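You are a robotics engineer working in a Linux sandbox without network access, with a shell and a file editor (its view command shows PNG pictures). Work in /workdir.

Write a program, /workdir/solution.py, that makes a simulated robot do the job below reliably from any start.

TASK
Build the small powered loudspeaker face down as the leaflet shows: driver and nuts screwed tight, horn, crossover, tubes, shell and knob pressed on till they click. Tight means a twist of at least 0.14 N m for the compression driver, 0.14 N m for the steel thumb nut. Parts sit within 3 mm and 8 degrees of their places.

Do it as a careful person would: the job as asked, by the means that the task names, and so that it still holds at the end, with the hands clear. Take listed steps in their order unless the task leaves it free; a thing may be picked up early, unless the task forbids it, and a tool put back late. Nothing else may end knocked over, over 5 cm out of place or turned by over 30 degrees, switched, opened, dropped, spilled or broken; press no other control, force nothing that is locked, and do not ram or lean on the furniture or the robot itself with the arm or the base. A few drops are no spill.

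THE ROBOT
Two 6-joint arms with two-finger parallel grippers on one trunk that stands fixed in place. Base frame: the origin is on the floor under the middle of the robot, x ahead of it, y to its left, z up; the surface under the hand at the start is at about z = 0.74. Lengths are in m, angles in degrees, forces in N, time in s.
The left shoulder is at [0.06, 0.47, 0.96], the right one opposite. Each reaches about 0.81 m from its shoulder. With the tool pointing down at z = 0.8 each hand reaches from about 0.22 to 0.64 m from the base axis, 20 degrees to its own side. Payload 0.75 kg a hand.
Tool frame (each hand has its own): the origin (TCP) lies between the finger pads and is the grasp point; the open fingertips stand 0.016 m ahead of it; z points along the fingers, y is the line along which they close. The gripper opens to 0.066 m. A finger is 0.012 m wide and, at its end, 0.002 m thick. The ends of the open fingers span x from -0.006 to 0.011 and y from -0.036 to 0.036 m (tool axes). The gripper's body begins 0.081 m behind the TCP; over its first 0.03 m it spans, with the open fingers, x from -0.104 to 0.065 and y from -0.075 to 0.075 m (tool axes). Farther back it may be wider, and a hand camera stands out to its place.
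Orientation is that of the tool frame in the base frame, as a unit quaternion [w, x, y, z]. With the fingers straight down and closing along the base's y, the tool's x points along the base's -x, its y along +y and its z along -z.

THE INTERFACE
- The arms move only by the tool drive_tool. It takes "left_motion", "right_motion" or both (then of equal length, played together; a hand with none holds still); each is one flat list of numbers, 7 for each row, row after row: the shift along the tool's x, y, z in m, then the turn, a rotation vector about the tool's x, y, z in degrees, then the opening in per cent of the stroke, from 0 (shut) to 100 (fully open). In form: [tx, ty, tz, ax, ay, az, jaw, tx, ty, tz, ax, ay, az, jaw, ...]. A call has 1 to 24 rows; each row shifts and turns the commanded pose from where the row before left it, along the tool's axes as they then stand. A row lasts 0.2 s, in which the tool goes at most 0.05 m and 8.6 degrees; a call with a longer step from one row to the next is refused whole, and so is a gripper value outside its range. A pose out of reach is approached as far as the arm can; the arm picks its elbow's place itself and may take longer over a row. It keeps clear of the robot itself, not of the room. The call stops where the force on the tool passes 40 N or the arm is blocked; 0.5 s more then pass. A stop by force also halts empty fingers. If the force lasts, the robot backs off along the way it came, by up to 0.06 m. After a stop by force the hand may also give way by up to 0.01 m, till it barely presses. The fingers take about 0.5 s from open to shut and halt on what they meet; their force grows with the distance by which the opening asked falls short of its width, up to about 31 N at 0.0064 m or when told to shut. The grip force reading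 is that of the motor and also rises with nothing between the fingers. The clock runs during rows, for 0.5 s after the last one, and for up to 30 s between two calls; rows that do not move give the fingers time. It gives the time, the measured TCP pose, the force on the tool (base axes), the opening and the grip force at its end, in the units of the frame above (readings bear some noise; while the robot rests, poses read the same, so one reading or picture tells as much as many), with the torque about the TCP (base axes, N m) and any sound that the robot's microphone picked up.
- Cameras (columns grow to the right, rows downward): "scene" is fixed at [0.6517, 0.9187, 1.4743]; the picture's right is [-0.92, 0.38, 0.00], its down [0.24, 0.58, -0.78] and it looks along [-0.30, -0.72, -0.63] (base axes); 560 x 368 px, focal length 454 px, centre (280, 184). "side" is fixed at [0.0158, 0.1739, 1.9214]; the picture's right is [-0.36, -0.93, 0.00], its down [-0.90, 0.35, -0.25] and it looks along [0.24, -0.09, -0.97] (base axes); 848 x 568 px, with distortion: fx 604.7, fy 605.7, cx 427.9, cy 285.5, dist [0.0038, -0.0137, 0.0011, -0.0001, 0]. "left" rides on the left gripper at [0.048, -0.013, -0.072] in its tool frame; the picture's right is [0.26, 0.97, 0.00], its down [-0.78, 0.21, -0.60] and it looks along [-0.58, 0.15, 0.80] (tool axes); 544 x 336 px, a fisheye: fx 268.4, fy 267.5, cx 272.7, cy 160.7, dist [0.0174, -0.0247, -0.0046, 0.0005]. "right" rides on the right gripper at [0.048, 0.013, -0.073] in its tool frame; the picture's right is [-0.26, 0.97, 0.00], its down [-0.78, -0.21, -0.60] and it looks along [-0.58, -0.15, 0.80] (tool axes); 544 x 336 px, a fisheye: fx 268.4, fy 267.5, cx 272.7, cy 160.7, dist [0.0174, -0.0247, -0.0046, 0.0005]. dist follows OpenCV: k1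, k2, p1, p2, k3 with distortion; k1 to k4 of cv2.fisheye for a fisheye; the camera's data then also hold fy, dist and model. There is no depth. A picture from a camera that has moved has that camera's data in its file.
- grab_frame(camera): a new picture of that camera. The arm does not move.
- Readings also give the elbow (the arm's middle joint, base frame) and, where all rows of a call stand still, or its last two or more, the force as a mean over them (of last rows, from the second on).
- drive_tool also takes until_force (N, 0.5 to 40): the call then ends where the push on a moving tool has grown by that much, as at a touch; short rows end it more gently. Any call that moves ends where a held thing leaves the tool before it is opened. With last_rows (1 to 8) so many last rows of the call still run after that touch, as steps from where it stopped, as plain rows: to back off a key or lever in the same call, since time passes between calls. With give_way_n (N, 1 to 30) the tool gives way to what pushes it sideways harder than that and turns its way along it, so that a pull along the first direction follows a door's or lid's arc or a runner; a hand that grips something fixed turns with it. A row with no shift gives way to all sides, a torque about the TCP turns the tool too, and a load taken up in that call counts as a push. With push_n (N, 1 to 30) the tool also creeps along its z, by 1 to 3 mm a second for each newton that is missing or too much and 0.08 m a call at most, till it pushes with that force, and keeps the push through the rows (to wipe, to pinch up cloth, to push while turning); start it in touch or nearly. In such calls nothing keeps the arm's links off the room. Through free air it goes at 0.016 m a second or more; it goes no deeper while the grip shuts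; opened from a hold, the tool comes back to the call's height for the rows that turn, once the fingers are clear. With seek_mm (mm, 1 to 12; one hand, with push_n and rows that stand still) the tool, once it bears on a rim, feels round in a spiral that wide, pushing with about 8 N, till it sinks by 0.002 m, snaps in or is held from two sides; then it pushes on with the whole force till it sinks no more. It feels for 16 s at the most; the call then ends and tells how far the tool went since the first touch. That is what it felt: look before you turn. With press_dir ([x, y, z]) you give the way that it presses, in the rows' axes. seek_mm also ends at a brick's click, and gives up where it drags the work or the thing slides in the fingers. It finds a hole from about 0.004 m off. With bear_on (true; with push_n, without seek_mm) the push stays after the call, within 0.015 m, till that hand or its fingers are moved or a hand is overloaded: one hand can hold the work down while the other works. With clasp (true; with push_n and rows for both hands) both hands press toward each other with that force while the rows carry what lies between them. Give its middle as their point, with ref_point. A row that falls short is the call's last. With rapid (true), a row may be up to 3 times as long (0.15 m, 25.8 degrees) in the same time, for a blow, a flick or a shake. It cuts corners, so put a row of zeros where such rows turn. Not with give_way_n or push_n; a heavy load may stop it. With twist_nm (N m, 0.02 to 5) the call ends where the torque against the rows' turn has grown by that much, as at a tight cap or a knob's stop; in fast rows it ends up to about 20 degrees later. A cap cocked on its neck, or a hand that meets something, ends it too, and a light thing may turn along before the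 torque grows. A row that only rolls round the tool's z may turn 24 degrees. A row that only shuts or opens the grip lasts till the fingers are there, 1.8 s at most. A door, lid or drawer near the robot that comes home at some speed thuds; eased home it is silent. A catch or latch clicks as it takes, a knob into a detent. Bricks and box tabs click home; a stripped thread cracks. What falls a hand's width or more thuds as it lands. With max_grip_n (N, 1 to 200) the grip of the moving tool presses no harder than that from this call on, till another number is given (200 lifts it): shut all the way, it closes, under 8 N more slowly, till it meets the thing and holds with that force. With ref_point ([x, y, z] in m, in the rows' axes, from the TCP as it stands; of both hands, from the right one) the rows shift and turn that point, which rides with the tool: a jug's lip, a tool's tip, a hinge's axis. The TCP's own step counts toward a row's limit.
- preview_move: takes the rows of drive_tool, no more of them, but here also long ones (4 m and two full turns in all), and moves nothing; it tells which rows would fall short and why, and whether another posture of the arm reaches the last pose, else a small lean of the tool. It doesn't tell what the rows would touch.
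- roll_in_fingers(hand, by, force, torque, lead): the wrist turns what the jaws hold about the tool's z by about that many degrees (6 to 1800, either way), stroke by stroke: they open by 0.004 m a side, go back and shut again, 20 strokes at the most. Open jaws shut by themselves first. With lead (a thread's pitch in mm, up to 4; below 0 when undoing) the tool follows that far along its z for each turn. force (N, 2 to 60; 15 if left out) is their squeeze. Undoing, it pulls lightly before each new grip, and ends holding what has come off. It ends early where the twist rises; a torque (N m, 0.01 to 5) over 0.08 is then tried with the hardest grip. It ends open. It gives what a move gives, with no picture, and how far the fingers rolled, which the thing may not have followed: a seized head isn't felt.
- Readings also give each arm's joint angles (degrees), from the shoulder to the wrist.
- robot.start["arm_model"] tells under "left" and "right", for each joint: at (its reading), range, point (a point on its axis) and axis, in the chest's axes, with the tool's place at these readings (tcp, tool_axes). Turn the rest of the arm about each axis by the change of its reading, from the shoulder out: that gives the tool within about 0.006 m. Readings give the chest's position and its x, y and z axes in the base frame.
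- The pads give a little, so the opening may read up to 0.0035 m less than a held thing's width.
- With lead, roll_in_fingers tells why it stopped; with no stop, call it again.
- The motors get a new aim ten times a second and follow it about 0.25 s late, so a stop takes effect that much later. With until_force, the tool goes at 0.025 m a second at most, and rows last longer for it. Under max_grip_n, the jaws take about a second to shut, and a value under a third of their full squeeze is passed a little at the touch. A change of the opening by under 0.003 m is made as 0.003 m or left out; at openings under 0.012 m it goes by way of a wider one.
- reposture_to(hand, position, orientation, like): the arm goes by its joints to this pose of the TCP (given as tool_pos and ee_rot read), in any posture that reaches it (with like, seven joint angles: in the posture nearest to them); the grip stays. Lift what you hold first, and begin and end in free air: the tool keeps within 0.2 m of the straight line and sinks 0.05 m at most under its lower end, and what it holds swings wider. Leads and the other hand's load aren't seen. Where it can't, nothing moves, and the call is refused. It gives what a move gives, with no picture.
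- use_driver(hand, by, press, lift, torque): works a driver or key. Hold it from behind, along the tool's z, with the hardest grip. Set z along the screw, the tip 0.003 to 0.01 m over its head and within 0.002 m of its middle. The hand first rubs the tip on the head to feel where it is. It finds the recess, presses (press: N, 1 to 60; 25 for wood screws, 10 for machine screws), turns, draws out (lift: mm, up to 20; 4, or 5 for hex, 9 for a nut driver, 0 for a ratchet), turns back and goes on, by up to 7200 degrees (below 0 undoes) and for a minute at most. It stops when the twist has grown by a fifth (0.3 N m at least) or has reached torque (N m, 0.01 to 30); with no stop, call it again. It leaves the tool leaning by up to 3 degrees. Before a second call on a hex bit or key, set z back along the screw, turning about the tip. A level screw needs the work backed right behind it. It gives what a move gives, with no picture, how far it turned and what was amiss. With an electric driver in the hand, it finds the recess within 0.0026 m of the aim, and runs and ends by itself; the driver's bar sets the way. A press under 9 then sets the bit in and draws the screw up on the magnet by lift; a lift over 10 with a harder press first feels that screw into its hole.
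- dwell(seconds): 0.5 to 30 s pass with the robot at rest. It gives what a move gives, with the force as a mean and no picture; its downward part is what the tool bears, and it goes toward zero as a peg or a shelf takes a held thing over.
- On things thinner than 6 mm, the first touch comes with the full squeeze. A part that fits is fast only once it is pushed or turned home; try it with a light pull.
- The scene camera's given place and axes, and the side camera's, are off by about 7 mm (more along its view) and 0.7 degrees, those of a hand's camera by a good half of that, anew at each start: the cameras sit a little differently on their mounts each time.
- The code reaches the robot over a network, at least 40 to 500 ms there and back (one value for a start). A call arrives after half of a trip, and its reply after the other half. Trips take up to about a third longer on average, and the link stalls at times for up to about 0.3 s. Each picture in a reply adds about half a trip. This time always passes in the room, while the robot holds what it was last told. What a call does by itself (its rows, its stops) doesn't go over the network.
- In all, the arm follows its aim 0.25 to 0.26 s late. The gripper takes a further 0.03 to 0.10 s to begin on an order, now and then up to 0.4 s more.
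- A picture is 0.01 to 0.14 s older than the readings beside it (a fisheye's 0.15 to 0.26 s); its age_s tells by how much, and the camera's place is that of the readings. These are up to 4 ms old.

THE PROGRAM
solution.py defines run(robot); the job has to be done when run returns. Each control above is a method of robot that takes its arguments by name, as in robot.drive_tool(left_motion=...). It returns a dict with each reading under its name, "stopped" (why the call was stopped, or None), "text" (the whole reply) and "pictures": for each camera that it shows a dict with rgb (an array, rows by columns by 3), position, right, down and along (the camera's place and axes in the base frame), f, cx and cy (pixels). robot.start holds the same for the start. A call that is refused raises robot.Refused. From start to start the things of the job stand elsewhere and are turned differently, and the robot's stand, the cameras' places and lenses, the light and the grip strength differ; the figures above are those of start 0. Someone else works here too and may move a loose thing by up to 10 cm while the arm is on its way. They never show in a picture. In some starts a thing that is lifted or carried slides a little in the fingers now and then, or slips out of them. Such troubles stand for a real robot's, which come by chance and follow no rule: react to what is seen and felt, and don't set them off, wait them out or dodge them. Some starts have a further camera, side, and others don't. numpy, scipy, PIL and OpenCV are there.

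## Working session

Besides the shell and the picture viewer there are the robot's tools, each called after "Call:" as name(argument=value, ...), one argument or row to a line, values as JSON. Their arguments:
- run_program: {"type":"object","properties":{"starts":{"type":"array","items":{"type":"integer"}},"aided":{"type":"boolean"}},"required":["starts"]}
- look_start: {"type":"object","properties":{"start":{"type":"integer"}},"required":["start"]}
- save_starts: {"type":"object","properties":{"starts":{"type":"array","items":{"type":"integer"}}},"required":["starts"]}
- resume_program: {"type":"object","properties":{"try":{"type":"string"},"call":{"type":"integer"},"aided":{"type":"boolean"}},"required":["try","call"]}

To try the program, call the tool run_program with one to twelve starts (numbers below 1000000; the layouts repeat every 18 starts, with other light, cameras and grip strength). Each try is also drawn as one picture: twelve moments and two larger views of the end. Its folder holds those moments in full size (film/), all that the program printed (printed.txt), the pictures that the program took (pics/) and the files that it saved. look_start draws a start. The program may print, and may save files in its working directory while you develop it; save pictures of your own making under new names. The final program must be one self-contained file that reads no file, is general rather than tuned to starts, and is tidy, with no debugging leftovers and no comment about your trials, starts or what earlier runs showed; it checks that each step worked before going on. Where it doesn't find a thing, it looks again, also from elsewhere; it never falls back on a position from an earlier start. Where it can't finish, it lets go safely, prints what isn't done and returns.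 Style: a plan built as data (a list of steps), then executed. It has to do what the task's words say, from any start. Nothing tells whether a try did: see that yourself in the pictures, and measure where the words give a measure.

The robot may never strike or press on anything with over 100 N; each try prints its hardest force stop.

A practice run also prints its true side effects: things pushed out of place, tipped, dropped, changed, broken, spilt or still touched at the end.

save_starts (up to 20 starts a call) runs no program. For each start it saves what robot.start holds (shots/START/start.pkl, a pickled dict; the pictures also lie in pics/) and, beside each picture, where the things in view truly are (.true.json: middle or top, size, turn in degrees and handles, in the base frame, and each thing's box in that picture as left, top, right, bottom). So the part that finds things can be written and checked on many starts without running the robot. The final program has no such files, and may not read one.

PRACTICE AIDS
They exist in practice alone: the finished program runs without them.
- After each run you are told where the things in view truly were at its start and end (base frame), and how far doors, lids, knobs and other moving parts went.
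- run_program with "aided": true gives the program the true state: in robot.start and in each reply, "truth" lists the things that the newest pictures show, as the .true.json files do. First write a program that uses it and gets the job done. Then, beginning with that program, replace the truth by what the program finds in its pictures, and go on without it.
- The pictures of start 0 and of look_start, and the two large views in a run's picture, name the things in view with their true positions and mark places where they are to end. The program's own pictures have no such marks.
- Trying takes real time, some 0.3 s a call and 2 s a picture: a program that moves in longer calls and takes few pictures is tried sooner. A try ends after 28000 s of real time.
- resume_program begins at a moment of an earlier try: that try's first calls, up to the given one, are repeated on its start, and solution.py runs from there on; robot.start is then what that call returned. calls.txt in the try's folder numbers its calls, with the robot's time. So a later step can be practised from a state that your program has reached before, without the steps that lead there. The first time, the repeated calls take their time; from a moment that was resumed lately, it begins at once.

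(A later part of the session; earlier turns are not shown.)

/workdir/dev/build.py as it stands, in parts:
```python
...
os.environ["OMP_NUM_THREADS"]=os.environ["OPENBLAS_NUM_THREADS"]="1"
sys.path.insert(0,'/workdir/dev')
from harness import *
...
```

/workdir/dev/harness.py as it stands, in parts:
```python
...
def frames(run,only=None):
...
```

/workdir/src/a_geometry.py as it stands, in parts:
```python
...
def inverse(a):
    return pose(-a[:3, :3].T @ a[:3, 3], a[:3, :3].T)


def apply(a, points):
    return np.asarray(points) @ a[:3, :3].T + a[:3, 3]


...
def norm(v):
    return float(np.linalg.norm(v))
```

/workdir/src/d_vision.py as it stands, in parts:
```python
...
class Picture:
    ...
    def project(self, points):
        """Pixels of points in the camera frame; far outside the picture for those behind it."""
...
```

```bash
cd /workdir && cat src/f_belief.py src/g_arm.py && cat dev/harness.py dev/lg.py
```

```text
# ---------------------------------------------------------------- belief

TABLE = 0.74


def spread_of(shift, degrees):
    return np.r_[np.broadcast_to(shift, 3) * MM, np.radians(np.broadcast_to(degrees, 3))]


class Belief:
    """One normal distribution over the errors of both arms and of the poses of all things."""

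    def __init__(self):
        self.mean, self.cov, self.prior = np.zeros(0), np.zeros((0, 0)), np.zeros(0)

    def state(self):
        return self.mean.copy(), self.cov.copy()

    def restore(self, state):
        self.mean, self.cov = (array.copy() for array in state)

    def relax(self):
        """Takes back some of the doubt that there was at first."""
        self.cov = 0.95 * self.cov + 0.05 * np.diag(self.prior ** 2)

    def add(self, spread):
        slot = np.arange(len(spread)) + len(self.mean)
        self.mean, self.cov = np.pad(self.mean, (0, len(slot))), np.pad(self.cov, (0, len(slot)))
        self.prior = np.r_[self.prior, spread]
        self.loosen(slot, spread)
        return slot

    def loosen(self, slot, spread, keep=1.0):
        self.mean[slot] *= keep
        self.cov[slot] *= keep
        self.cov[:, slot] *= keep
        self.cov[slot, slot] += np.square(spread) + 1e-12

    def revise(self, slot, step, cov):
        """Takes over a better estimate of some values, and what follows from it for the others."""
        before = self.cov[np.ix_(slot, slot)]
        gain = np.linalg.solve(before, self.cov[slot]).T
        self.mean = self.mean + gain @ step
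        self.cov = self.cov + gain @ (cov - before) @ gain.T
        self.cov = (self.cov + self.cov.T) / 2 + 1e-14 * np.eye(len(self.mean))


class Thing:
    """A part that rests on the table or rides on a hand or on another part."""

    def __init__(self, belief, kind, handling):
        self.belief, self.kind, self.handling = belief, kind, handling
        self.slot = belief.add(spread_of((10, 10, 0), (0, 0, 4)))
        self.put(None, np.eye(4), np.zeros(6))

    @property
    def shape(self):
        return SHAPES[self.kind]

    def put(self, parent, anchor, spread, pivot=None):
        """Starts a new estimate of its pose in the parent's frame; it may be off by turns about the pivot."""
        self.parent, self.anchor, self.pivot = parent, anchor, anchor[:3, 3] if pivot is None else np.array(pivot)
        self.belief.loosen(self.slot, spread, keep=0.0)

    def local(self, values=None):
        step = (self.belief.mean if values is None else values)[self.slot]
        rotation = turn(step[3:])
        return pose(step[:3] + self.pivot - rotation @ self.pivot, rotation) @ self.anchor

    def pose(self, values=None):
        return self.parent.pose(values) @ self.local(values) if self.parent else self.local(values)

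    def slots(self):
        return [*self.slot, *(self.parent.slots() if self.parent else ())]

    def root(self):
        return self.parent.root() if isinstance(self.parent, Thing) else self

    def loosen(self, shift, degrees):
        self.belief.loosen(self.slot, spread_of(shift, degrees))

    def may_slide(self, shift, degrees):
        self.loosen((shift, shift, 0), (0, 0, degrees))
# ---------------------------------------------------------------- arms

STROKE = 0.066
SOFTNESS = np.radians([0.17, 0.168, 0.168, 0.6, 0.6, 0.0])
FRICTION = np.radians([0.24, 0.09, 0.06, 0.12, 0.05, 0.2])
LOAD_FRICTION = np.radians([0.0, 0.088, 0.1, 0.1, 0.1, 0.0])
SLACK = np.radians([0.07, 0.07, 0.07, 0.15, 0.15, 0.25])
MOST_ROWS = 24


class Trouble(Exception):
    """A step did not go as it should."""


class Arm:
    """One arm: where it truly is by its readings and their estimated errors, and how to get it somewhere."""

    def __init__(self, robot, belief, hand):
        start = robot.start
        self.robot, self.belief, self.hand = robot, belief, hand
        self.kinematics = Kinematics(start["arm_model"][hand], np.array(start["chest position"]))
        self.mount = inverse(tool_of(start, hand)) @ Picture(start["pictures"][hand]).read
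        self.offsets = belief.add(np.radians([0.9, 0.9, 1.2, 2.5, 2.2, 3.2]))
        self.sag = belief.add(np.radians([0.03, 0.06]))
        self.stand = belief.add(spread_of(2.0, (0.25, 0.25, 0.01)))
        self.reach = belief.add(np.array([0.3, 0.3, 1.5]) * MM)
        self.slack = belief.add(SLACK)
        self.seat = belief.add(spread_of(3.0, 0.3))
        self.side = np.sign(self.kinematics.shoulder[1])
        self.held, self.load, self.width, self.jaw, self.pushing = None, 0.0, 0.0, 100.0, 0.0
        self.picture, self.clicks, self.halted = None, 0, False
        self.q = self.kinematics.solve(tool_of(start, hand))
        self.way = np.zeros(6)
        self.note(start)

    def note(self, reply):
        q = self.kinematics.solve(tool_of(reply, self.hand))
        moved = np.degrees(np.abs(q - self.q)).max()
        keep = np.exp(-moved / 12) * (0.85 if moved > 0.15 else 1.0)
        self.belief.loosen(self.slack, SLACK * np.sqrt(1 - keep ** 2), keep)
        self.q, self.opening, self.reply = q, reply[self.hand + "_grip_width"], reply
        self.torque = self.kinematics.weight(q, self.load)

    def slots(self):
        return [*self.offsets, *self.sag, *self.stand, *self.reach, *self.slack]

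    def frames(self, values, torque):
        """Joint errors, and the errors before the shoulder and after the last joint."""
        errors = values[self.offsets] + values[self.slack]
        errors[1:3] += values[self.sag] * torque[1:3]
        shoulder = self.kinematics.shoulder
        return errors, pose(shoulder) @ nudge(values[self.stand]) @ pose(-shoulder), pose(values[self.reach])

    def pose(self, values=None, q=None):
        errors, before, after = self.frames(self.belief.mean if values is None else values, self.torque)
        return before @ self.kinematics.forward((self.q if q is None else q) + errors) @ after

    def camera_seat(self, values=None):
        step = (self.belief.mean if values is None else values)[self.seat]
        return pose(step[:3]) @ self.mount @ pose(rotation=turn(step[3:]))

    def camera(self, values=None):
        return self.pose(values) @ self.camera_seat(values)

    def joints_for(self, tool):
        """What the joints read when the tool is truly there."""
        torque = self.kinematics.weight(self.kinematics.solve(tool), self.load)
        errors, before, after = self.frames(self.belief.mean, torque)
        return self.kinematics.solve(inverse(before) @ tool @ inverse(after)) - errors

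    def lead(self, q, way):
        """How far the command is ahead of joints that move this way."""
        torque = self.kinematics.weight(q, self.load)
        return way * (FRICTION + LOAD_FRICTION * np.abs(torque)) - SOFTNESS * torque

    def call(self, control, **arguments):
        reply = getattr(self.robot, control)(**arguments)
        self.note(reply)
        self.clicks += any("heard" in line and "snap" in line for line in reply["text"].splitlines())
        if reply["stopped"]:
            self.halted, self.pushing = True, 0.0
        return reply

    def brace(self):
        """A stop makes the measured pose the command; this gives the command its lead again."""
        if self.halted:
            self.halted, self.way, forward = False, np.zeros(6), self.kinematics.forward
            self.drive(split_step(inverse(forward(self.q)) @ forward(self.q + self.lead(self.q, self.way)), self.jaw))

    def hold(self, thing, load=0.0):
        self.held, self.load, self.width = thing, load, self.opening

    def has_lost(self):
        return self.held is not None and self.opening < 0.4 * self.width

    def drive(self, rows, **options):
        return self.call("drive_tool", **{self.hand + "_motion": [float(v) for row in rows for v in row]}, **options)

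    def follow(self, path, rest=0, **options):
        """Leads the joint readings along a path, with the command ahead by the joints' sag and friction."""
        self.brace()
        rows, way, last = [], np.zeros(6), self.q
        command = self.kinematics.forward(self.q + self.lead(self.q, self.way))
        for q in path:
            going = np.abs(q - last) > np.radians(0.06)
            way, last = np.where(going, np.sign(q - last), way), np.where(going, q, last)
            before, command = command, self.kinematics.forward(q + self.lead(q, way))
            rows += split_step(inverse(before) @ command, self.jaw)
        rows += [[0] * 6 + [self.jaw]] * rest
        self.way = way
        for first in range(0, len(rows), MOST_ROWS):
            reply = self.drive(rows[first:first + MOST_ROWS], **options)
            if reply["stopped"]:
                break
        return reply

    def path_to(self, tool, start, stride, degrees=7.0):
        """Joint path on which the wrist goes straight and the tool turns about the vertical as far as it can.

        Where that would twist the forearm round, the hand's joints turn evenly instead.
        """
        kinematics, goal = self.kinematics, self.joints_for(tool)
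        a, b = kinematics.forward(start), kinematics.forward(goal)
        change = b[:3, :3] @ a[:3, :3].T
        tilt = rotvec(about("z", -yaw_of(change)) @ change)
        wrists = [p[:3, 3] - kinematics.hand * p[:3, 2] for p in (a, b)]
        rolled = np.degrees(goal[0] - start[0] - goal[5] + start[5] - goal[3] * np.cos(goal[4])
                            + start[3] * np.cos(start[4]))
        yaw = rolled + wrap(yaw_of(change) - rolled)
        count = int(np.ceil(1.25 * max(norm(b[:3, 3] - a[:3, 3]) / stride,
                                       np.hypot(yaw, np.degrees(norm(tilt))) / degrees, 0.1)))
        path, shares = [], np.arange(1, count + 1) / count
        shares = 0.5 * shares + 0.25 * (1 - np.cos(np.pi * shares))
        for share in shares:
            rotation = about("z", share * yaw) @ turn(share * tilt) @ a[:3, :3]
            wrist = wrists[0] + share * (wrists[1] - wrists[0])
            q = kinematics.solve(pose(wrist + kinematics.hand * rotation[:, 2], rotation))
            expected = start[5] + share * (goal[5] - start[5])
            q[5] = expected + np.radians(wrap(np.degrees(q[5] - expected)))
            path.append(q)
        twists, bends = np.degrees(np.transpose(path)[3:5])
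        if np.abs(twists).max() > 82 or bends.min() < 9 or np.abs(np.diff([start, *path], axis=0)).max() > 0.45:
            for q, share in zip(path, shares):
                q[3:] = start[3:] + share * (goal[3:] - start[3:])
        return path

    def move(self, *tools, stride=0.04, rest=0, **options):
        path = [self.q]
        for tool in tools:
            path += self.path_to(tool, path[-1], stride)
        return self.follow(path[1:], rest, **options)

    def is_wound(self):
        """Whether the forearm has rolled over into the other posture."""
        return abs(self.reply[self.hand + "_joint angles"][4]) > 110

    def unwind(self, tool):
        q = self.kinematics.solve(tool)
        x, y, z, w = Rotation.from_matrix(tool[:3, :3]).as_quat()
        self.call("reposture_to", hand=self.hand, position=tool[:3, 3].tolist(), orientation=[w, x, y, z],
                  like=np.insert(np.degrees(q * self.kinematics.signs), 2, 0).tolist())
        self.halted = True

    def miss(self, tool):
        """Distance and angle from the tool to a pose."""
        step = step_of(inverse(self.pose()) @ tool)
        return norm(step[:3]), float(np.degrees(norm(step[3:])))

    def settle(self, tool, within=0.8 * MM, tries=3):
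        for _ in range(tries):
            distance, angle = self.miss(tool)
            if distance < within and angle < 0.7:
                break
            self.move(tool, stride=0.01, rest=1)

    def aim_jaws(self, opening):
        self.jaw = float(np.clip(100 * opening / STROKE, 0, 100))

    def still(self, rows, **options):
        return self.drive([[0] * 6 + [self.jaw]] * rows, **options)

    def grip(self, opening, force=200):
        self.aim_jaws(opening)
        return self.still(1, max_grip_n=force)

    def roll(self, degrees, pace, rest=0, **options):
        """Turns the last joint alone, by pace degrees a row; gives the reply and how far it went."""
        count, before = min(int(abs(degrees) / pace) + 1, MOST_ROWS - rest), self.q[5]
        rows = [[0] * 5 + [np.clip(degrees / count, -pace, pace), self.jaw]] * count
        reply = self.drive(rows + [[0] * 6 + [self.jaw]] * rest, **options)
        return reply, float(np.degrees(self.q[5] - before))

    def bear_down(self, force):
        """Adds to the downward push by leading the command as far as the soft joints give to that force."""
        self.brace()
        kinematics = self.kinematics
        give = SOFTNESS * (kinematics.weight(self.q, force / 9.81) - kinematics.weight(self.q))
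        step = step_of(inverse(kinematics.forward(self.q)) @ kinematics.forward(self.q + give))
        rows = [[*share * step[:3], *np.degrees(share * step[3:]), self.jaw] for share in (0.4, 0.35, 0.25, 0, 0)]
        self.pushing += force
        return self.drive(rows)

    def ease(self):
        if self.pushing:
            self.bear_down(-self.pushing)

    def press(self, force, rows=4, **options):
        """Creeps straight down till the tool pushes with this force."""
        self.brace()
        here, lower = (self.kinematics.forward(self.joints_for(lifted(self.pose(), -depth))) for depth in (0, 0.01))
        down = unit((inverse(here) @ lower)[:3, 3])
        return self.still(rows, push_n=force, press_dir=down.tolist(), **options)


def split_step(step, jaw):
    """Rows short enough for the robot that make up a step of the tool."""
    spin = rotvec(step[:3, :3])
    count = int(max(norm(step[:3, 3]) / 0.049, np.degrees(norm(spin)) / 8.5)) + 1
    return [[*(turn(-spin * i / count) @ step[:3, 3] / count), *np.degrees(spin / count), jaw] for i in range(count)]
"""dev harness: logging wrapper, truth helpers"""
from lib import *
NAMES={'speaker baffle':'baffle','woofer':'woofer','amplifier plate':'amplifier','tweeter horn':'horn','compression driver':'driver','crossover board':'crossover','steel thumb nut':'nut','yellow volume knob':'knob','red port tube':'tube','rear shell':'shell'}
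def true_pose(t):
    x,y,z=t['centre']; n=NAMES[t['name']]
    if n=='tube' and t['tilt']>45: return flat_pose(x,y,z,t['yaw'])@pose(rotation=about('x',90))@pose((0,0,-.0275))
    T=flat_pose(x,y,t['foot_top_z'][0] if t['foot_top_z'][0]>.742 else .74,t['yaw'])
    return T@pose((-.015,0,0)) if n=='shell' else T
def start_truth(s):
    th={}
    for c in('side','scene','left','right'):
        for t in json.load(open(f'/workdir/shots/{s%18}/pics/000_{c}.true.json'))['things']:
            if t['name'] in NAMES: th[(t['name'],tuple(t['centre']))]=t
    return [(NAMES[t['name']],true_pose(t)) for t in th.values()]
def start_no(): return int(os.getcwd().split('start')[-1].split('_')[0])
def truth_of(rep):
    t=rep.get('truth') or []
    return t['things'] if isinstance(t,dict) else t
LOG=None
def log(*a):
    global LOG
    if LOG is None: LOG=open('log.txt','a')
    print(*a,file=LOG,flush=True)
import re,signal
LIMIT=[2000]
def _dog(*a): raise RuntimeError('watchdog')
try: signal.signal(signal.SIGVTALRM,_dog)
except ValueError: pass
def extra(text):
    return ' | '.join(l for l in text.split('\n') if l and not re.match(r'(stopped in|left_|right_|chest|clock|left joints allow|right joints allow|truth)',l))[:600]
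class Rec:
    def __init__(s,robot,n=0):
        s.r=robot; s.log=[]; s.start=robot.start; s.Refused=robot.Refused; s.n=n; s.truth=truth_of(robot.start)
    def __getattr__(s,name):
        if name.startswith('__'): raise AttributeError(name)
        def f(**kw):
            signal.setitimer(signal.ITIMER_VIRTUAL,0)
            if s.n>LIMIT[0]: raise RuntimeError('call limit')
            r=getattr(s.r,name)(**kw); s.n+=1; signal.setitimer(signal.ITIMER_VIRTUAL,200)
            if name=='grab_frame':
                with open('calls.pkl','ab') as fh: pickle.dump((s.n,name,kw,{'pictures':r['pictures'],'truth':truth_of(r)}),fh)
            else:
                with open('calls.pkl','ab') as fh: pickle.dump((s.n,name,kw,{k:v for k,v in r.items() if k not in('pictures','truth')},[(a.load,a.pushing) for a in getattr(s,'arms',[])]),fh)
            if name=='grab_frame': s.truth=truth_of(r)
            else:
                h=kw.get('hand') or ('left' if 'left_motion' in kw else 'right')
                o={k:(len(v)//7 if k.endswith('motion') else np.round(v,2).tolist() if not isinstance(v,str) else v) for k,v in kw.items()}
                log(f"  #{s.n} t={r.get('clock')} {name} {o} pos={r.get(h+'_tool_pos')} F={r.get(h+'_wrist_force')} M={r.get(h+'_moment')} w={r.get(h+'_grip_width')} g={r.get(h+'_finger_force')} {'STOP '+str(r['stopped']) if r['stopped'] else ''} {extra(r['text'])}")
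            return r
        return f
def fmt(T): 
    return f"({T[0,3]*1e3:.1f},{T[1,3]*1e3:.1f},{T[2,3]*1e3:.1f}) yaw {yaw_of(T):.1f} tilt {angle_between(T[:3,2],UP):.1f}"
def true_room(room,things):
    b=[t for t in things if t.kind=='baffle'][0].pose()
    X,Y=np.meshgrid(CORNER[0]+CELL*np.arange(CELLS[0]),CORNER[1]+CELL*np.arange(CELLS[1]),indexing='ij')
    room.top=(X>max(b[0,3]-.26,.19))&(X<b[0,3]+.3)&(Y>-.54)&(Y<.66)
    lx=b[0,3]+.19
    room.ground=np.maximum(room.ground,np.where((X>lx)&(abs(Y-b[1,3])<.28),np.minimum(.745+(X-lx)*1.4,1.01),0)).astype(np.float32)
    room.top&=room.ground<.741
def show_room(room,f=None,extra=()):
    h=room.relief().heights; im=cv2.applyColorMap(np.clip((h-.74)/.13*255,0,255).astype(np.uint8),cv2.COLORMAP_TURBO)
    im[(h<.741)&room.top]=(200,230,200)
    for t,T in extra:
        p=apply(T,outline_of(t)); im[cells_of(p)]=0; cv2.polylines(im,[cv2.convexHull(np.stack(cells_of(p)[::-1],1).astype(np.int32))],True,(0,0,0))
    im=im[130:450,150:800][::-1,::-1].copy()
    if f: cv2.imwrite(f,im)
    return im

def rel(a,b): return (step_of(inverse(a)@b)*[1e3,1e3,1e3,57.3,57.3,57.3]).round(1)
def versus(robot,t):
    """estimate minus truth: x,y,z(foot),yaw, true tilt"""
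    c=[u for u in getattr(robot,'truth',[]) if NAMES.get(u['name'])==t.kind]
    if not c: return ''
    T=t.pose(); P=apply(T,t.shape.corners); mid=apply(T,(t.shape.corners.min(0)+t.shape.corners.max(0))/2)
    u=min(c,key=lambda u:norm(mid-u['centre'])); d=(mid-u['centre'])*1e3; h=HANDLING[t.kind]
    return f"[{d[0]:.0f},{d[1]:.0f},{d[2]:.0f}"+(f",{wrap(yaw_of(T)-u['yaw'],360/h.turns):.0f}d" if h.turns<ROUND else '')+(f" tilt {angle_between(T[:3,2],UP):.0f}/{u['tilt']}" if u['tilt'] not in(0,90) or t.parent is not None and not isinstance(t.parent,Thing) else '')+']'
_absorb=Eyes.absorb
def absorb(self,arm,picture,*a,**k):
    t=time.process_time(); r=_absorb(self,arm,picture,*a,**k); n=getattr(self.robot,'n',0)
    os.makedirs('fit',exist_ok=True); cv2.imwrite(f'fit/{n:04d}_{arm.hand}.jpg',draw(picture,r.seen.values()),[cv2.IMWRITE_JPEG_QUALITY,85])
    pickle.dump((arm.hand,arm.camera(),arm.pose(),arm.opening,[(u.kind,u.pose(),u is arm.held,u.parent is not None) for u in self.things],getattr(self.robot,'truth',[]),picture.data),open(f'fit/{n:04d}.pkl','wb'))
    log(f"  #{n} look {arm.hand} {time.process_time()-t:.1f}s",' '.join(f'{t.kind[:4]}:{e.support():.2f}/{e.weight.sum():.0f}{versus(self.robot,t)}' for t,e in r.seen.items()))
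    return r
Eyes.absorb=absorb
def brief(v):
    if isinstance(v,Leg): return f'Leg({v.arm.hand} {v.thing.kind} tilt {angle_between(-(v.thing.pose()@v.twin@v.grip)[:3,2],UP):.0f} from {fmt(v.thing.pose())} to {fmt(v.goal)} cost {v.cost:.1f} last={v.last})'
    if isinstance(v,Arm): return v.hand
    if isinstance(v,Thing): return v.kind
    if isinstance(v,Step): return v.name
    if isinstance(v,list) and v and isinstance(v[0],Step): return v[0].name
    if isinstance(v,np.ndarray) and v.shape==(4,4): return fmt(v)
    if isinstance(v,(float,int,str)): return str(v)
    return '_'
def trace(cls,*names):
    for name in names:
        def wrapped(self,*a,_f=getattr(cls,name),_n=name,**k):
            log(f'{_n}',' '.join(brief(v) for v in a)); return _f(self,*a,**k)
        setattr(cls,name,wrapped)
Worker=Fitter; trace(Porter,'carry','lay','drag','restation','unblock'); trace(Scout,'take_stock'); trace(Fitter,'seat','screw','fit','press_on','release')
_let=Worker.let_go
def let_go(arm,parent,anchor,spread):
    log('let_go: held vs anchor',rel((parent.pose() if parent else np.eye(4))@anchor,arm.held.pose())); return _let(arm,parent,anchor,spread)
Porter.let_go=staticmethod(let_go)
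def holders(w): return (w.eyes,*w.arms)
def save(w,tag=''):
    r=w.eyes.robot; w.n=r.n; st=w.start; w.start=None
    for o in holders(w): o.robot=None
    pickle.dump(w,open(f'cp{r.n}.pkl','wb')); log('CHECKPOINT',r.n,tag)
    for o in holders(w): o.robot=r
    w.start=st
def restore(robot,f):
    w=pickle.load(open(f,'rb')); r=Rec(robot,w.n); r.arms=w.arms
    for o in holders(w): o.robot=r
    return w
_persist=Fitter.persist
def persist(self,action,steps):
    save(self,steps[0].name); return _persist(self,action,steps)
Fitter.persist=persist
def dev_run(robot,resume=None,until=None):
    """the whole job, or from a checkpoint; until = name of first step not to do"""
    import traceback
    try:
        if resume: w=restore(robot,resume)
        else:
            pickle.dump(dict(robot.start),open('start.pkl','wb')); r=Rec(robot); w=Fitter(r); r.arms=w.arms; w.take_over(); tr=start_truth(start_no()); E=[]
            for t in w.things:
                c=t.shape.corners.mean(0); d,T=min(((norm(apply(t.pose(),c)-apply(T,c)),T) for k,T in tr if k==t.kind),key=lambda x:x[0])
                E.append(f"{t.kind[:3]}{d*1e3:.0f}"+(f"/{wrap(yaw_of(t.pose())-yaw_of(T),360/t.handling.turns):.0f}" if t.handling.turns<ROUND else ''))
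            log('SURVEY',' '.join(E),[t.kind for t in w.missing]); show_room(w.room,'room.png')
        if until=='survey': return
        if not w.done and not w.placed: w.persist(w.restation,PLAN)
        for i,st in enumerate(PLAN):
            if st.name==until: break
            if st not in w.done: w.persist(w.fit,PLAN[i:])
        save(w,'end'); w.release()
        for a in w.arms: w.park(a)
        log('FINISHED',w.arms[0].reply['clock'],w.arms[1].reply['clock']); print('finished')
    except Exception: log('CRASH',traceback.format_exc()); print('crash')

_init=Picture.__init__
def init(self,data): _init(self,data); self.data=data
Picture.__init__=init
class Frame: pass
def frames(run,only=None):
    fs=[f for f in sorted(glob.glob(f'/workdir/runs/{run}/fit/*.pkl')) if '0000' not in f]; ps=[f for f in sorted(glob.glob(f'/workdir/runs/{run}/pics/*.png')) if '/000_' not in f]
    for i,f in enumerate(fs):
        n=int(f[-8:-4])
        if only is not None and n not in only: continue
        d=pickle.load(open(f,'rb')); F=Frame(); F.n=n; F.run=run; F.hand,F.camera,F.tool,F.opening,F.things,F.truth=d[:6]
        F.picture=Picture(d[6]) if len(d)>6 else load(ps[i]); v=inverse(F.camera); ap=pose((0,F.opening/2,0))
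        F.fingers=[(FINGER,v@F.tool@ap),(FINGER,v@F.tool@MIRROR@ap)]; F.bodies=[(k,v@T) for k,T,*_ in F.things]
        yield F
import lib; lib.log=lambda *a:log(*a); lib.rel=rel; lib.fmt=fmt
DROP=[0,None]
_follow=Arm.follow
def follow(self,path,rest=0,**o):
    if DROP[0] and self.held and self.load and len(path)>9 and sys._getframe(3).f_code.co_name=='fly' and self.opening>.005:
        if DROP[1] is None: DROP[1]=np.random.default_rng(start_no())
        if DROP[1].random()<DROP[0]:
            k=int(DROP[1].integers(3,len(path)-2)); _follow(self,path[:k]); log('INJECTED DROP',self.held.kind,fmt(self.held.pose()))
            self.grip(min(self.opening+.02,STROKE)); self.still(2); return self.grip(0)
    return _follow(self,path,rest,**o)
Arm.follow=follow
import fcntl,gc
def _locked(f):
    def g(*a,**k):
        with open(f'/tmp/heavy{os.getpid()//2%3}.lock','w') as fh:
            fcntl.flock(fh,fcntl.LOCK_EX); r=f(*a,**k); gc.collect(); return r
    return g
Scout.find_missing=_locked(Scout.find_missing); Scout.find_baffle=_locked(Scout.find_baffle)
"""lg.py run from to [width]: compact log"""
import sys,re,os
run,a,b=sys.argv[1],int(sys.argv[2]),int(sys.argv[3]); W=int(sys.argv[4]) if len(sys.argv)>4 else 220; n=0
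for l in open(f'/workdir/runs/{run}/log.txt'):
    m=re.match(r'\s+#(\d+)',l)
    if m: n=int(m.group(1))
    if a<=n<=b:
        l=l.rstrip().replace('drive_tool ','').replace("'",'').replace('_motion','').replace(', ',',').replace('; the commanded pose is now the measured one','')
        l=re.sub(r' t=[\d.]+| pos=\[[^\]]*\]','',l) if 'P' not in sys.argv else l
        l=re.sub(r'(\| )?stops so far.*','',l)
        if 'Q' in sys.argv and re.match(r'\s+#\d+ \{(left|right): \d+\} ',l) and 'STOP' not in l and re.search(r'g=[-\d.]+\s*$',l): continue
        if 'look' in l[:14]: l=' '.join(re.findall(r'^\s*#\d+|\w+:[\d.]+/\d+\[[^\]]*\]',l)[:int(os.environ.get('N',3))+1])
        print(l.strip()[:W])
```

```bash
cd /workdir && ls runs | tail -30 && grep -n "INJECTED\|TROUBLE\|found\|struck\|^carry\|^seat" runs/023_start55/log.txt | tail -50 | cut -c1-170
```

```text
019_start18
019_start19
019_start20
019_start21
021_start19
021_start20
021_start21
021_start22
021_start24
021_start25
022_start21
022_start25
022_start26
022_start28
022_start29
022_start30
022_start31
022_start32
022_start33
022_start34
023_start54
023_start55
023_start56
023_start57
023_start58
023_start59
023_start60
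023_start61
023_start62
023_start67
834:carry Leg(right tube tilt 42 from (358.1,-381.2,753.3) yaw 160.2 tilt 90.0 to (443.8,-64.5,759.9) yaw -65.2 tilt 0.1 cost 9.1 last=True)
843:seat right first port tube (100.0,64.0,20.0) yaw 15.0 tilt 0.0
902:TROUBLE first port tube the tube does not click
914:carry Leg(right tube tilt 40 from (443.7,-64.0,815.4) yaw -60.3 tilt 179.7 to (374.8,-432.1,753.3) yaw 100.0 tilt 90.0 cost 8.0 last=False)
926:INJECTED DROP tube (461.4,-394.0,840.6) yaw 19.1 tilt 132.8
930:TROUBLE first port tube the tube slipped out of the fingers
943:found tube (363.6,-334.8,753.3) yaw 45.8 tilt 90.0
962:carry Leg(right tube tilt 2 from (350.9,-380.4,753.3) yaw -84.4 tilt 90.0 to (258.9,-317.7,753.3) yaw 40.0 tilt 90.0 cost 0.2 last=False)
980:carry Leg(right tube tilt 42 from (259.2,-317.6,753.3) yaw 40.3 tilt 90.0 to (444.1,-64.3,759.9) yaw 114.9 tilt 0.1 cost 8.4 last=True)
990:seat right first port tube (100.0,64.0,20.0) yaw -165.0 tilt 0.0
1020:carry Leg(right tube tilt 42 from (267.5,-235.7,753.3) yaw 114.9 tilt 90.0 to (280.0,-240.0,740.0) yaw 0.0 tilt 0.0 cost 7.4 last=False)
1033:INJECTED DROP tube (384.8,-278.9,802.3) yaw 60.5 tilt 45.6
1037:TROUBLE second port tube the tube slipped out of the fingers
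1050:found tube (410.2,-332.3,753.3) yaw 70.1 tilt 90.0
1056:carry Leg(right tube tilt 42 from (410.1,-332.2,753.3) yaw 69.7 tilt 90.0 to (370.0,-390.0,740.0) yaw 60.0 tilt 0.0 cost 5.2 last=False)
1077:carry Leg(right tube tilt 0 from (369.6,-391.5,740.0) yaw 60.0 tilt 0.0 to (318.4,-85.6,759.9) yaw 24.8 tilt 0.1 cost 0.1 last=True)
1086:seat right second port tube (100.0,-64.0,20.0) yaw 105.0 tilt 0.0
1111:carry Leg(left shell tilt 0 from (441.0,374.9,740.5) yaw 110.2 tilt 0.1 to (364.1,23.3,759.8) yaw -80.1 tilt 0.0 cost 0.2 last=True)
1123:seat left rear shell (-0.0,0.0,20.0) yaw 0.0 tilt 0.0
1166:carry Leg(right amplifier tilt 16 from (553.9,-381.4,740.2) yaw -14.4 tilt 0.1 to (363.9,23.5,841.8) yaw -79.9 tilt 0.0 cost 2.2 last=True)
1177:seat right amplifier plate (-0.0,-0.0,82.0) yaw 0.0 tilt 0.0
1212:carry Leg(left nut tilt 8 from (327.0,240.4,739.8) yaw 15.0 tilt 0.0 to (351.1,100.3,856.2) yaw 70.1 tilt 0.4 cost 0.5 last=True)
1225:seat left first plate nut (-77.0,0.0,97.0) yaw 150.0 tilt 0.0
1461:carry Leg(right nut tilt 0 from (364.8,-299.6,740.2) yaw 0.0 tilt 0.0 to (377.7,-52.3,856.9) yaw 84.8 tilt 0.2 cost 0.0 last=True)
1473:seat right second plate nut (77.0,-0.0,97.0) yaw 165.0 tilt 0.0
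1602:carry Leg(right knob tilt 16 from (211.3,-402.6,740.0) yaw -0.0 tilt 0.0 to (395.8,-9.5,858.9) yaw -96.0 tilt 0.1 cost 1.2 last=True)
1612:seat right volume knob (36.3,26.3,16.3) yaw -15.0 tilt 0.0
1614:INJECTED DROP knob (380.0,-34.6,907.3) yaw -89.0 tilt 0.3
1618:TROUBLE volume knob the knob slipped out of the fingers
1628:found knob (380.7,-15.6,855.0) yaw 0.0 tilt 0.0
1636:carry Leg(right knob tilt 10 from (380.8,-14.9,857.3) yaw -0.0 tilt 2.1 to (395.8,-9.3,858.9) yaw 69.0 tilt 0.1 cost 4.0 last=True)
1645:seat right volume knob (36.3,26.3,16.3) yaw 150.0 tilt 0.0
1728:TROUBLE volume knob the knob does not go in
1734:INJECTED DROP knob (496.2,-182.0,903.3) yaw 33.0 tilt 0.3
1738:TROUBLE volume knob the knob slipped out of the fingers
1750:found knob (495.6,-182.4,740.0) yaw -0.0 tilt 0.0
1756:carry Leg(right knob tilt 8 from (495.1,-182.6,740.0) yaw -0.0 tilt 0.0 to (396.0,-8.0,859.1) yaw -96.0 tilt 0.1 cost 0.7 last=True)
1765:seat right volume knob (36.3,26.3,16.3) yaw -15.0 tilt 0.0
1855:TROUBLE volume knob the knob does not go in
1878:carry Leg(right knob tilt 8 from (460.2,-209.7,740.0) yaw -120.0 tilt 0.0 to (396.4,-7.3,859.2) yaw -95.9 tilt 0.1 cost 0.7 last=True)
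1888:seat right volume knob (36.3,26.3,16.3) yaw -15.0 tilt 0.0
1978:TROUBLE volume knob the knob does not go in
2002:carry Leg(right knob tilt 8 from (415.0,-228.1,740.0) yaw 15.0 tilt 0.0 to (397.2,-6.6,859.2) yaw -95.8 tilt 0.1 cost 0.8 last=True)
2012:seat right volume knob (36.3,26.3,16.3) yaw -15.0 tilt 0.0
2117:TROUBLE volume knob the knob does not go in
2141:carry Leg(right knob tilt 8 from (458.1,-225.0,740.0) yaw 30.0 tilt 0.0 to (397.2,-5.9,859.2) yaw -95.6 tilt 0.2 cost 0.7 last=True)
2145:TROUBLE volume knob the knob is not where it was
2157:carry Leg(right knob tilt 8 from (458.2,-224.9,740.0) yaw 30.0 tilt 0.0 to (397.2,-5.6,859.2) yaw -95.6 tilt 0.2 cost 0.8 last=True)
2166:seat right volume knob (36.3,26.3,16.3) yaw -15.0 tilt 0.0
2266:TROUBLE volume knob the knob does not go in
```

```bash
cd /workdir && cat src/b_shapes.py | sed -n 1,151p
```

```text
# ---------------------------------------------------------------- shapes

# Rough colours. None stands for bare metal, which may look like anything.
COLOURS = {
    "table": (150, 195, 155), "wood": (185, 145, 85), "black": (38, 38, 38), "white": (205, 205, 200),
    "grey": (85, 85, 90), "green": (45, 130, 70), "yellow": (215, 175, 45), "red": (185, 45, 40),
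    "blue": (45, 85, 165), "orange": (215, 115, 45), "copper": (110, 70, 30), "finger": (28, 30, 26),
    "shell": (58, 58, 62), "bore": (40, 45, 42), "brass": None, "steel": None, "plate": None, "unknown": None,
}
MATERIALS = list(COLOURS)
PALETTE = np.array([COLOURS[m] or (np.nan,) * 3 for m in MATERIALS], float)
BOX_FACES = ((0, 1, 2, 3), (4, 5, 6, 7), (0, 1, 5, 4), (1, 2, 6, 5), (2, 3, 7, 6), (3, 0, 4, 7))
BOX_EDGES = [(i, (i + 1) % 4) for i in range(4)] + [(4 + i, 4 + (i + 1) % 4) for i in range(4)] + [
    (i, i + 4) for i in range(4)]


class Shape:
    """A rigid thing made of six-sided blocks and upright cones, given in mm and kept in m."""

    def __init__(self):
        self.blocks, self.faces, self.cones, self.lines, self.rings = [], [], [], [], []
        self.corners = np.zeros((0, 3))
        self.sampled, self.skins = {}, {}

    def hull(self, material, corners, edges=BOX_EDGES):
        corners = np.array(corners, float) * MM
        planes = []
        for face in BOX_FACES:
            a, b, c, d = corners[list(face)]
            self.faces.append((a, b, c, d))
            normal = unit(np.cross(c - a, d - b))
            normal *= np.sign(normal @ (a - corners.mean(0)))
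            planes.append(np.r_[normal, (corners @ normal).max()])
        self.blocks.append((np.array(planes), MATERIALS.index(material)))
        self.lines += [(corners[i], corners[j]) for i, j in edges]
        self.corners = np.vstack([self.corners, corners])
        return self

    def box(self, material, x, y, length, width, bottom, top, taper=None, edges=BOX_EDGES):
        levels = ((length, width, bottom), (*(taper or (length, width)), top))
        return self.hull(material, [(x + i * a / 2, y + j * b / 2, z) for a, b, z in levels
                                    for i, j in ((-1, -1), (1, -1), (1, 1), (-1, 1))], edges)

    def cone(self, material, x, y, radius, bottom, top, top_radius=None):
        top_radius = radius if top_radius is None else top_radius
        self.cones.append(np.r_[np.array([x, y, radius, top_radius, bottom, top]) * MM, MATERIALS.index(material)])
        for r, z in ((radius, bottom), (top_radius, top)):
            self.rings.append(np.array([x, y, z, r]) * MM)
            rim = [(x + r * np.cos(a), y + r * np.sin(a), z) for a in np.arange(8) * np.pi / 4]
            self.corners = np.vstack([self.corners, np.array(rim) * MM])
        return self

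    def spot(self, material, x, y, radius, z):
        """A round mark or hole in a level face."""
        self.cone(material, x, y, radius, z - 0.05, z + 0.05)
        del self.rings[-2]
        return self

    @cached_property
    def size(self):
        return norm(np.ptp(self.corners, axis=0))

    def skin(self, spacing):
        """Points all over the surface."""
        def shares(length):
            return np.linspace(0, 1, int(length / spacing) + 2)[:, None]

        if spacing not in self.skins:
            parts = []
            for a, b, c, d in self.faces:
                u, v = shares(max(norm(b - a), norm(c - d))), shares(max(norm(d - a), norm(c - b)))[:, None]
                parts.append(((1 - v) * (a + u * (b - a)) + v * (d + u * (c - d))).reshape(-1, 3))
            for x, y, r0, r1, z0, z1, _ in self.cones:
                profile = np.array([(0, z0), (r0, z0), (r1, z1), (0, z1)])
                for r, z in np.vstack([a + shares(norm(b - a)) * (b - a) for a, b in zip(profile, profile[1:])]):
                    angles = 2 * np.pi * shares(2 * np.pi * r)
                    parts.append(np.c_[x + r * np.cos(angles), y + r * np.sin(angles), z + 0 * angles])
            self.skins[spacing] = np.vstack(parts)
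        return self.skins[spacing]

    def outline(self, eye, spacing):
        """Points on all edges and on the cones' contours as seen from eye, with the edges' directions."""
        key = round(np.log(spacing) * 4)
        spacing = np.exp(key / 4)
        if key not in self.sampled:
            parts = [along_line(a, b, spacing) for a, b in self.lines]
            for x, y, z, r in self.rings:
                count = max(8, int(2 * np.pi * r / spacing))
                a = np.arange(count) * 2 * np.pi / count
                parts.append(np.c_[x + r * np.cos(a), y + r * np.sin(a), z + 0 * a, -np.sin(a), np.cos(a), 0 * a])
            self.sampled[key] = np.vstack(parts)
        parts = [self.sampled[key]]
        for x, y, r0, r1, z0, z1, _ in self.cones:
            away = np.hypot(eye[0] - x, eye[1] - y)
            at_eye = r0 + (r1 - r0) * (eye[2] - z0) / (z1 - z0)
            if z1 - z0 > 1.5 * MM and abs(at_eye) < away:
                for side in (-1, 1):
                    a = np.arctan2(eye[1] - y, eye[0] - x) + side * np.arccos(at_eye / away)
                    ends = [np.array([x + r * np.cos(a), y + r * np.sin(a), z]) for r, z in ((r0, z0), (r1, z1))]
                    parts.append(along_line(*ends, spacing))
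        both = np.vstack(parts)
        return both[:, :3], both[:, 3:]

    def cast(self, eye, rays):
        """Distance, material and face number of the first hit of each unit ray from eye."""
        count = len(rays)
        depth, material, face = np.full(count, np.inf), np.zeros(count, int), np.zeros(count, int)
        low, high = self.corners.min(0) - 5 * MM, self.corners.max(0) + 5 * MM
        rays = np.where(np.abs(rays) < 1e-9, 1e-9, rays)
        t0, t1 = (low - eye) / rays, (high - eye) / rays
        chosen = np.flatnonzero(np.maximum(np.minimum(t0, t1).max(1), 0) < np.maximum(t0, t1).min(1))
        if not len(chosen):
            return depth, material, face
        d = rays[chosen]
        hits, kinds, faces = [], [], []
        for planes, kind in self.blocks:
            slope = planes[:, :3] @ d.T
            with np.errstate(divide="ignore", invalid="ignore"):
                t = (planes[:, 3] - planes[:, :3] @ eye)[:, None] / slope
            entering = np.where(slope < 0, t, -np.inf)
            enter, leave = entering.max(0), np.where(slope >= 0, t, np.inf).min(0)
            hits.append(np.where((enter < leave) & (enter > 0), enter, np.inf))
            kinds.append(kind)
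            faces.append(np.rint(planes[:, :3] @ (7, 31, 101)).astype(int)[entering.argmax(0)])
        for x, y, r0, r1, z0, z1, kind in self.cones:
            flare = (r1 - r0) / (z1 - z0)
            ox, oy, at_eye = eye[0] - x, eye[1] - y, r0 + flare * (eye[2] - z0)
            a = d[:, 0] ** 2 + d[:, 1] ** 2 - (flare * d[:, 2]) ** 2
            b = ox * d[:, 0] + oy * d[:, 1] - at_eye * flare * d[:, 2]
            with np.errstate(divide="ignore", invalid="ignore"):
                wall = (-b - np.sqrt(b * b - a * (ox * ox + oy * oy - at_eye ** 2))) / a
            height = eye[2] + wall * d[:, 2]
            wall = np.where((height >= z0) & (height <= z1) & (wall > 0), wall, np.inf)
            z, r = (z1, r1) if eye[2] > z1 else (z0, r0)
            cap = (z - eye[2]) / d[:, 2]
            cap = np.where((cap > 0) & (np.hypot(ox + cap * d[:, 0], oy + cap * d[:, 1]) <= r), cap, np.inf)
            hits.append(np.minimum(wall, cap))
            kinds.append(int(kind))
            faces.append(np.where(cap < wall, 101, 500))
        first, columns = np.argmin(hits, 0), np.arange(len(d))
        depth[chosen] = np.array(hits)[first, columns]
        material[chosen], face[chosen] = np.array(kinds)[first], np.array(faces)[first, columns]
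        return depth, material, face


def along_line(a, b, spacing):
    count = max(1, int(round(norm(b - a) / spacing)))
    share = (np.arange(count)[:, None] + 0.5) / count
    return np.c_[a + share * (b - a), np.tile(unit(b - a), (count, 1))]
```

```bash
cd /workdir && cat dev/mont.py; cat > /tmp/kn.py <<'EOF'
import sys; sys.path.insert(0,'/workdir/dev')
from harness import *
ims=[]
for run,lo,hi in (('023_start55',1190,1330),('023_start62',0,3000)):
    k=0
    for F in frames(run):
        if not lo<=F.n<=hi: continue
        u=[t for t in F.truth if 'knob' in t['name']]
        if not u: continue
        u=u[0]
        if u['tilt']<45: continue
        p=apply(inverse(F.camera),np.array(u['centre'])[None])
        if norm(p[0])>.26: continue
        x,y=F.picture.project(p)[0].astype(int)
        im=F.picture.data['rgb']
        if not(35<x<509 and 35<y<300): continue
        c=cv2.resize(im[y-35:y+35,x-35:x+35,::-1],None,fx=2.5,fy=2.5,interpolation=cv2.INTER_CUBIC)
        cv2.putText(c,f"{F.n} t{u['tilt']}",(2,14),0,.5,(0,0,255),1); ims.append(c); k+=1
        if k>=12: break
print(len(ims))
while len(ims)%6: ims.append(0*ims[0])
cv2.imwrite('/workdir/view/kn.png',np.vstack([np.hstack(ims[i:i+6]) for i in range(0,len(ims),6)]))
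EOF
python3 /tmp/kn.py; N=2 python3 dev/lg.py 023_start55 1200 1260 150 Q | head -50
```

```text
import sys,cv2,numpy as np
def mont(files,out,cols,scale=1.0,labels=None):
    ims=[cv2.imread(f) if isinstance(f,str) else f for f in files]
    ims=[cv2.resize(i,None,fx=scale,fy=scale,interpolation=cv2.INTER_AREA if scale<1 else cv2.INTER_CUBIC) for i in ims]
    h=max(i.shape[0] for i in ims); w=max(i.shape[1] for i in ims)
    rows=(len(ims)+cols-1)//cols
    M=np.zeros((rows*h,cols*w,3),np.uint8)
    for k,i in enumerate(ims):
        r,c=divmod(k,cols); M[r*h:r*h+i.shape[0],c*w:c*w+i.shape[1]]=i
        lab=labels[k] if labels else (files[k].split('/')[-1] if isinstance(files[k],str) else str(k))
        cv2.putText(M,lab,(c*w+3,r*h+12),cv2.FONT_HERSHEY_SIMPLEX,0.42,(0,255,255),1)
    cv2.imwrite(out,M)
if __name__=='__main__':
    mont(sys.argv[4:],sys.argv[1],int(sys.argv[2]),float(sys.argv[3]))
24
#1200 shel:0.33/298[-3,-2,-1,0d] ampl:0.76/288[-3,-2,0,-0d]
#1203 {right: 1,max_grip_n: 17} F=[-2.0,-0.4,2.5] M=[-0.06,-0.02,-0.01] w=0.0198 g=14.0
#1204 {right: 21,twist_nm: 0.09} F=[2.0,1.3,-0.8] M=[0.05,-0.05,0.04] w=0.0189 g=15.6
rolled 329 Progress(turned=1643.3965750965779,careful=0,proofs=0) [-0.  -0.2  2.3 -0.3  0.1 -0. ]
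#1205 {right: 1,max_grip_n: 200} F=[0.0,0.1,-0.2] M=[0.02,0.03,0.04] w=0.0288 g=0.0
#1207 shel:0.33/303[-3,-2,-1,0d] ampl:0.78/289[-3,-2,0,-0d]
#1208 {right: 1,max_grip_n: 17} F=[-0.9,-0.8,0.8] M=[-0.03,0.04,-0.02] w=0.0198 g=15.0
#1209 {right: 21,twist_nm: 0.09} F=[-1.2,-1.5,0.1] M=[0.06,-0.05,0.05] w=0.0189 g=14.6
rolled 329 Progress(turned=1972.1556200089376,careful=0,proofs=0) [-0.  -0.2  1.6 -0.3  0.  -0. ]
#1210 {right: 1,max_grip_n: 200} F=[1.0,0.0,0.5] M=[-0.02,0.03,0.06] w=0.0288 g=0.1
#1212 shel:0.34/311[-3,-2,-1,0d] ampl:0.75/306[-3,-2,0,-0d]
#1216 {right: 1,max_grip_n: 17} F=[-0.5,0.5,2.6] M=[-0.04,0.08,-0.02] w=0.0198 g=14.5
#1217 {right: 21,twist_nm: 0.09} F=[-0.4,-0.1,-0.1] M=[0.0,0.05,-0.16] w=0.0186 g=15.6 STOP stopped in row 20 (right hand): the torque grew by the amo
rolled 295 Progress(turned=2267.4336453579417,careful=4,proofs=0) [ 0.  -0.2  1.  -0.3 -0.  -0. ]
#1218 {right: 1,max_grip_n: 200} F=[-0.3,-0.4,1.2] M=[-0.04,0.04,-0.04] w=0.0288 g=0.0
#1220 shel:0.32/294[-3,-2,-1,0d] ampl:0.74/279[-3,-2,0,-0d]
#1224 {right: 1,max_grip_n: 200} F=[-1.2,-0.9,2.1] M=[0.01,-0.06,0.03] w=0.0198 g=33.4
#1225 {right: 13,twist_nm: 0.21} F=[0.8,3.7,4.3] M=[0.06,0.03,0.1] w=0.0195 g=32.7
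rolled 23 Progress(turned=2290.716234166718,careful=3,proofs=0) [ 0.  -0.2  1.  -0.3  0.  -0. ]
#1226 {right: 1,max_grip_n: 200} F=[-0.5,-1.0,0.3] M=[0.01,0.01,0.01] w=0.0294 g=0.0
#1228 shel:0.34/299[-3,-2,-1,0d] ampl:0.80/280[-4,-2,0,-0d]
#1232 {right: 1,max_grip_n: 200} F=[1.8,2.1,0.0] M=[0.15,0.09,0.06] w=0.0192 g=33.2
#1233 {right: 13,twist_nm: 0.21} F=[0.2,-0.5,0.1] M=[0.09,0.07,0.0] w=0.0192 g=32.7 STOP stopped in row 5 (right hand): the torque grew by the amount 
rolled 7 Progress(turned=2297.4322431600654,careful=4,proofs=1) [ 0.  -0.2  1.2 -0.3 -0.  -0. ]
#1234 {right: 1,max_grip_n: 200} F=[-0.6,0.5,0.3] M=[-0.01,0.04,-0.04] w=0.0291 g=0.1
#1236 shel:0.32/293[-3,-3,-1,0d] ampl:0.77/274[-4,-2,0,-0d]
#1241 {right: 1,max_grip_n: 200} F=[0.4,1.4,1.9] M=[0.03,0.03,0.01] w=0.0186 g=32.6
#1242 {right: 13,twist_nm: 0.21} F=[-0.9,-0.3,0.1] M=[0.04,0.01,-0.07] w=0.0186 g=33.5 STOP stopped in row 3 (right hand): the torque grew by the amou
rolled 1 Progress(turned=2298.6501424612875,careful=4,proofs=2) [ 0.  -0.2  1.3 -0.3 -0.  -0. ]
#1243 {right: 1,max_grip_n: 200} F=[0.7,0.4,0.1] M=[0.03,0.0,-0.01] w=0.0285 g=0.0
#1245 shel:0.34/297[-3,-3,-1,0d] ampl:0.77/280[-4,-3,0,-0d]
#1249 {right: 1,max_grip_n: 200} F=[-1.2,-1.9,3.2] M=[-0.19,0.0,-0.06] w=0.0186 g=32.7
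#1250 {right: 13,twist_nm: 0.21} F=[0.5,-0.6,-1.1] M=[-0.01,0.05,-0.07] w=0.0186 g=32.7 STOP stopped in row 3 (right hand): the torque grew by the amo
rolled 1 Progress(turned=2299.88384283545,careful=4,proofs=3) [ 0.  -0.3  1.2 -0.3 -0.  -0. ]
#1251 {right: 1,max_grip_n: 200} F=[1.4,1.2,0.2] M=[-0.03,0.04,-0.03] w=0.0294 g=0.0
#1254 shel:0.49/294[-3,-3,-1,1d] ampl:0.76/234[-4,-3,0,0d]
CHECKPOINT 1254 volume knob
fit volume knob
carry Leg(right knob tilt 16 from (211.3,-402.6,740.0) yaw -0.0 tilt 0.0 to (395.8,-9.5,858.9) yaw -96.0 tilt 0.1 cost 1.2 last=True)
#1257 knob:0.54/27[-4,-3,1]
#1259 knob:0.61/35[-4,-3,1]
```

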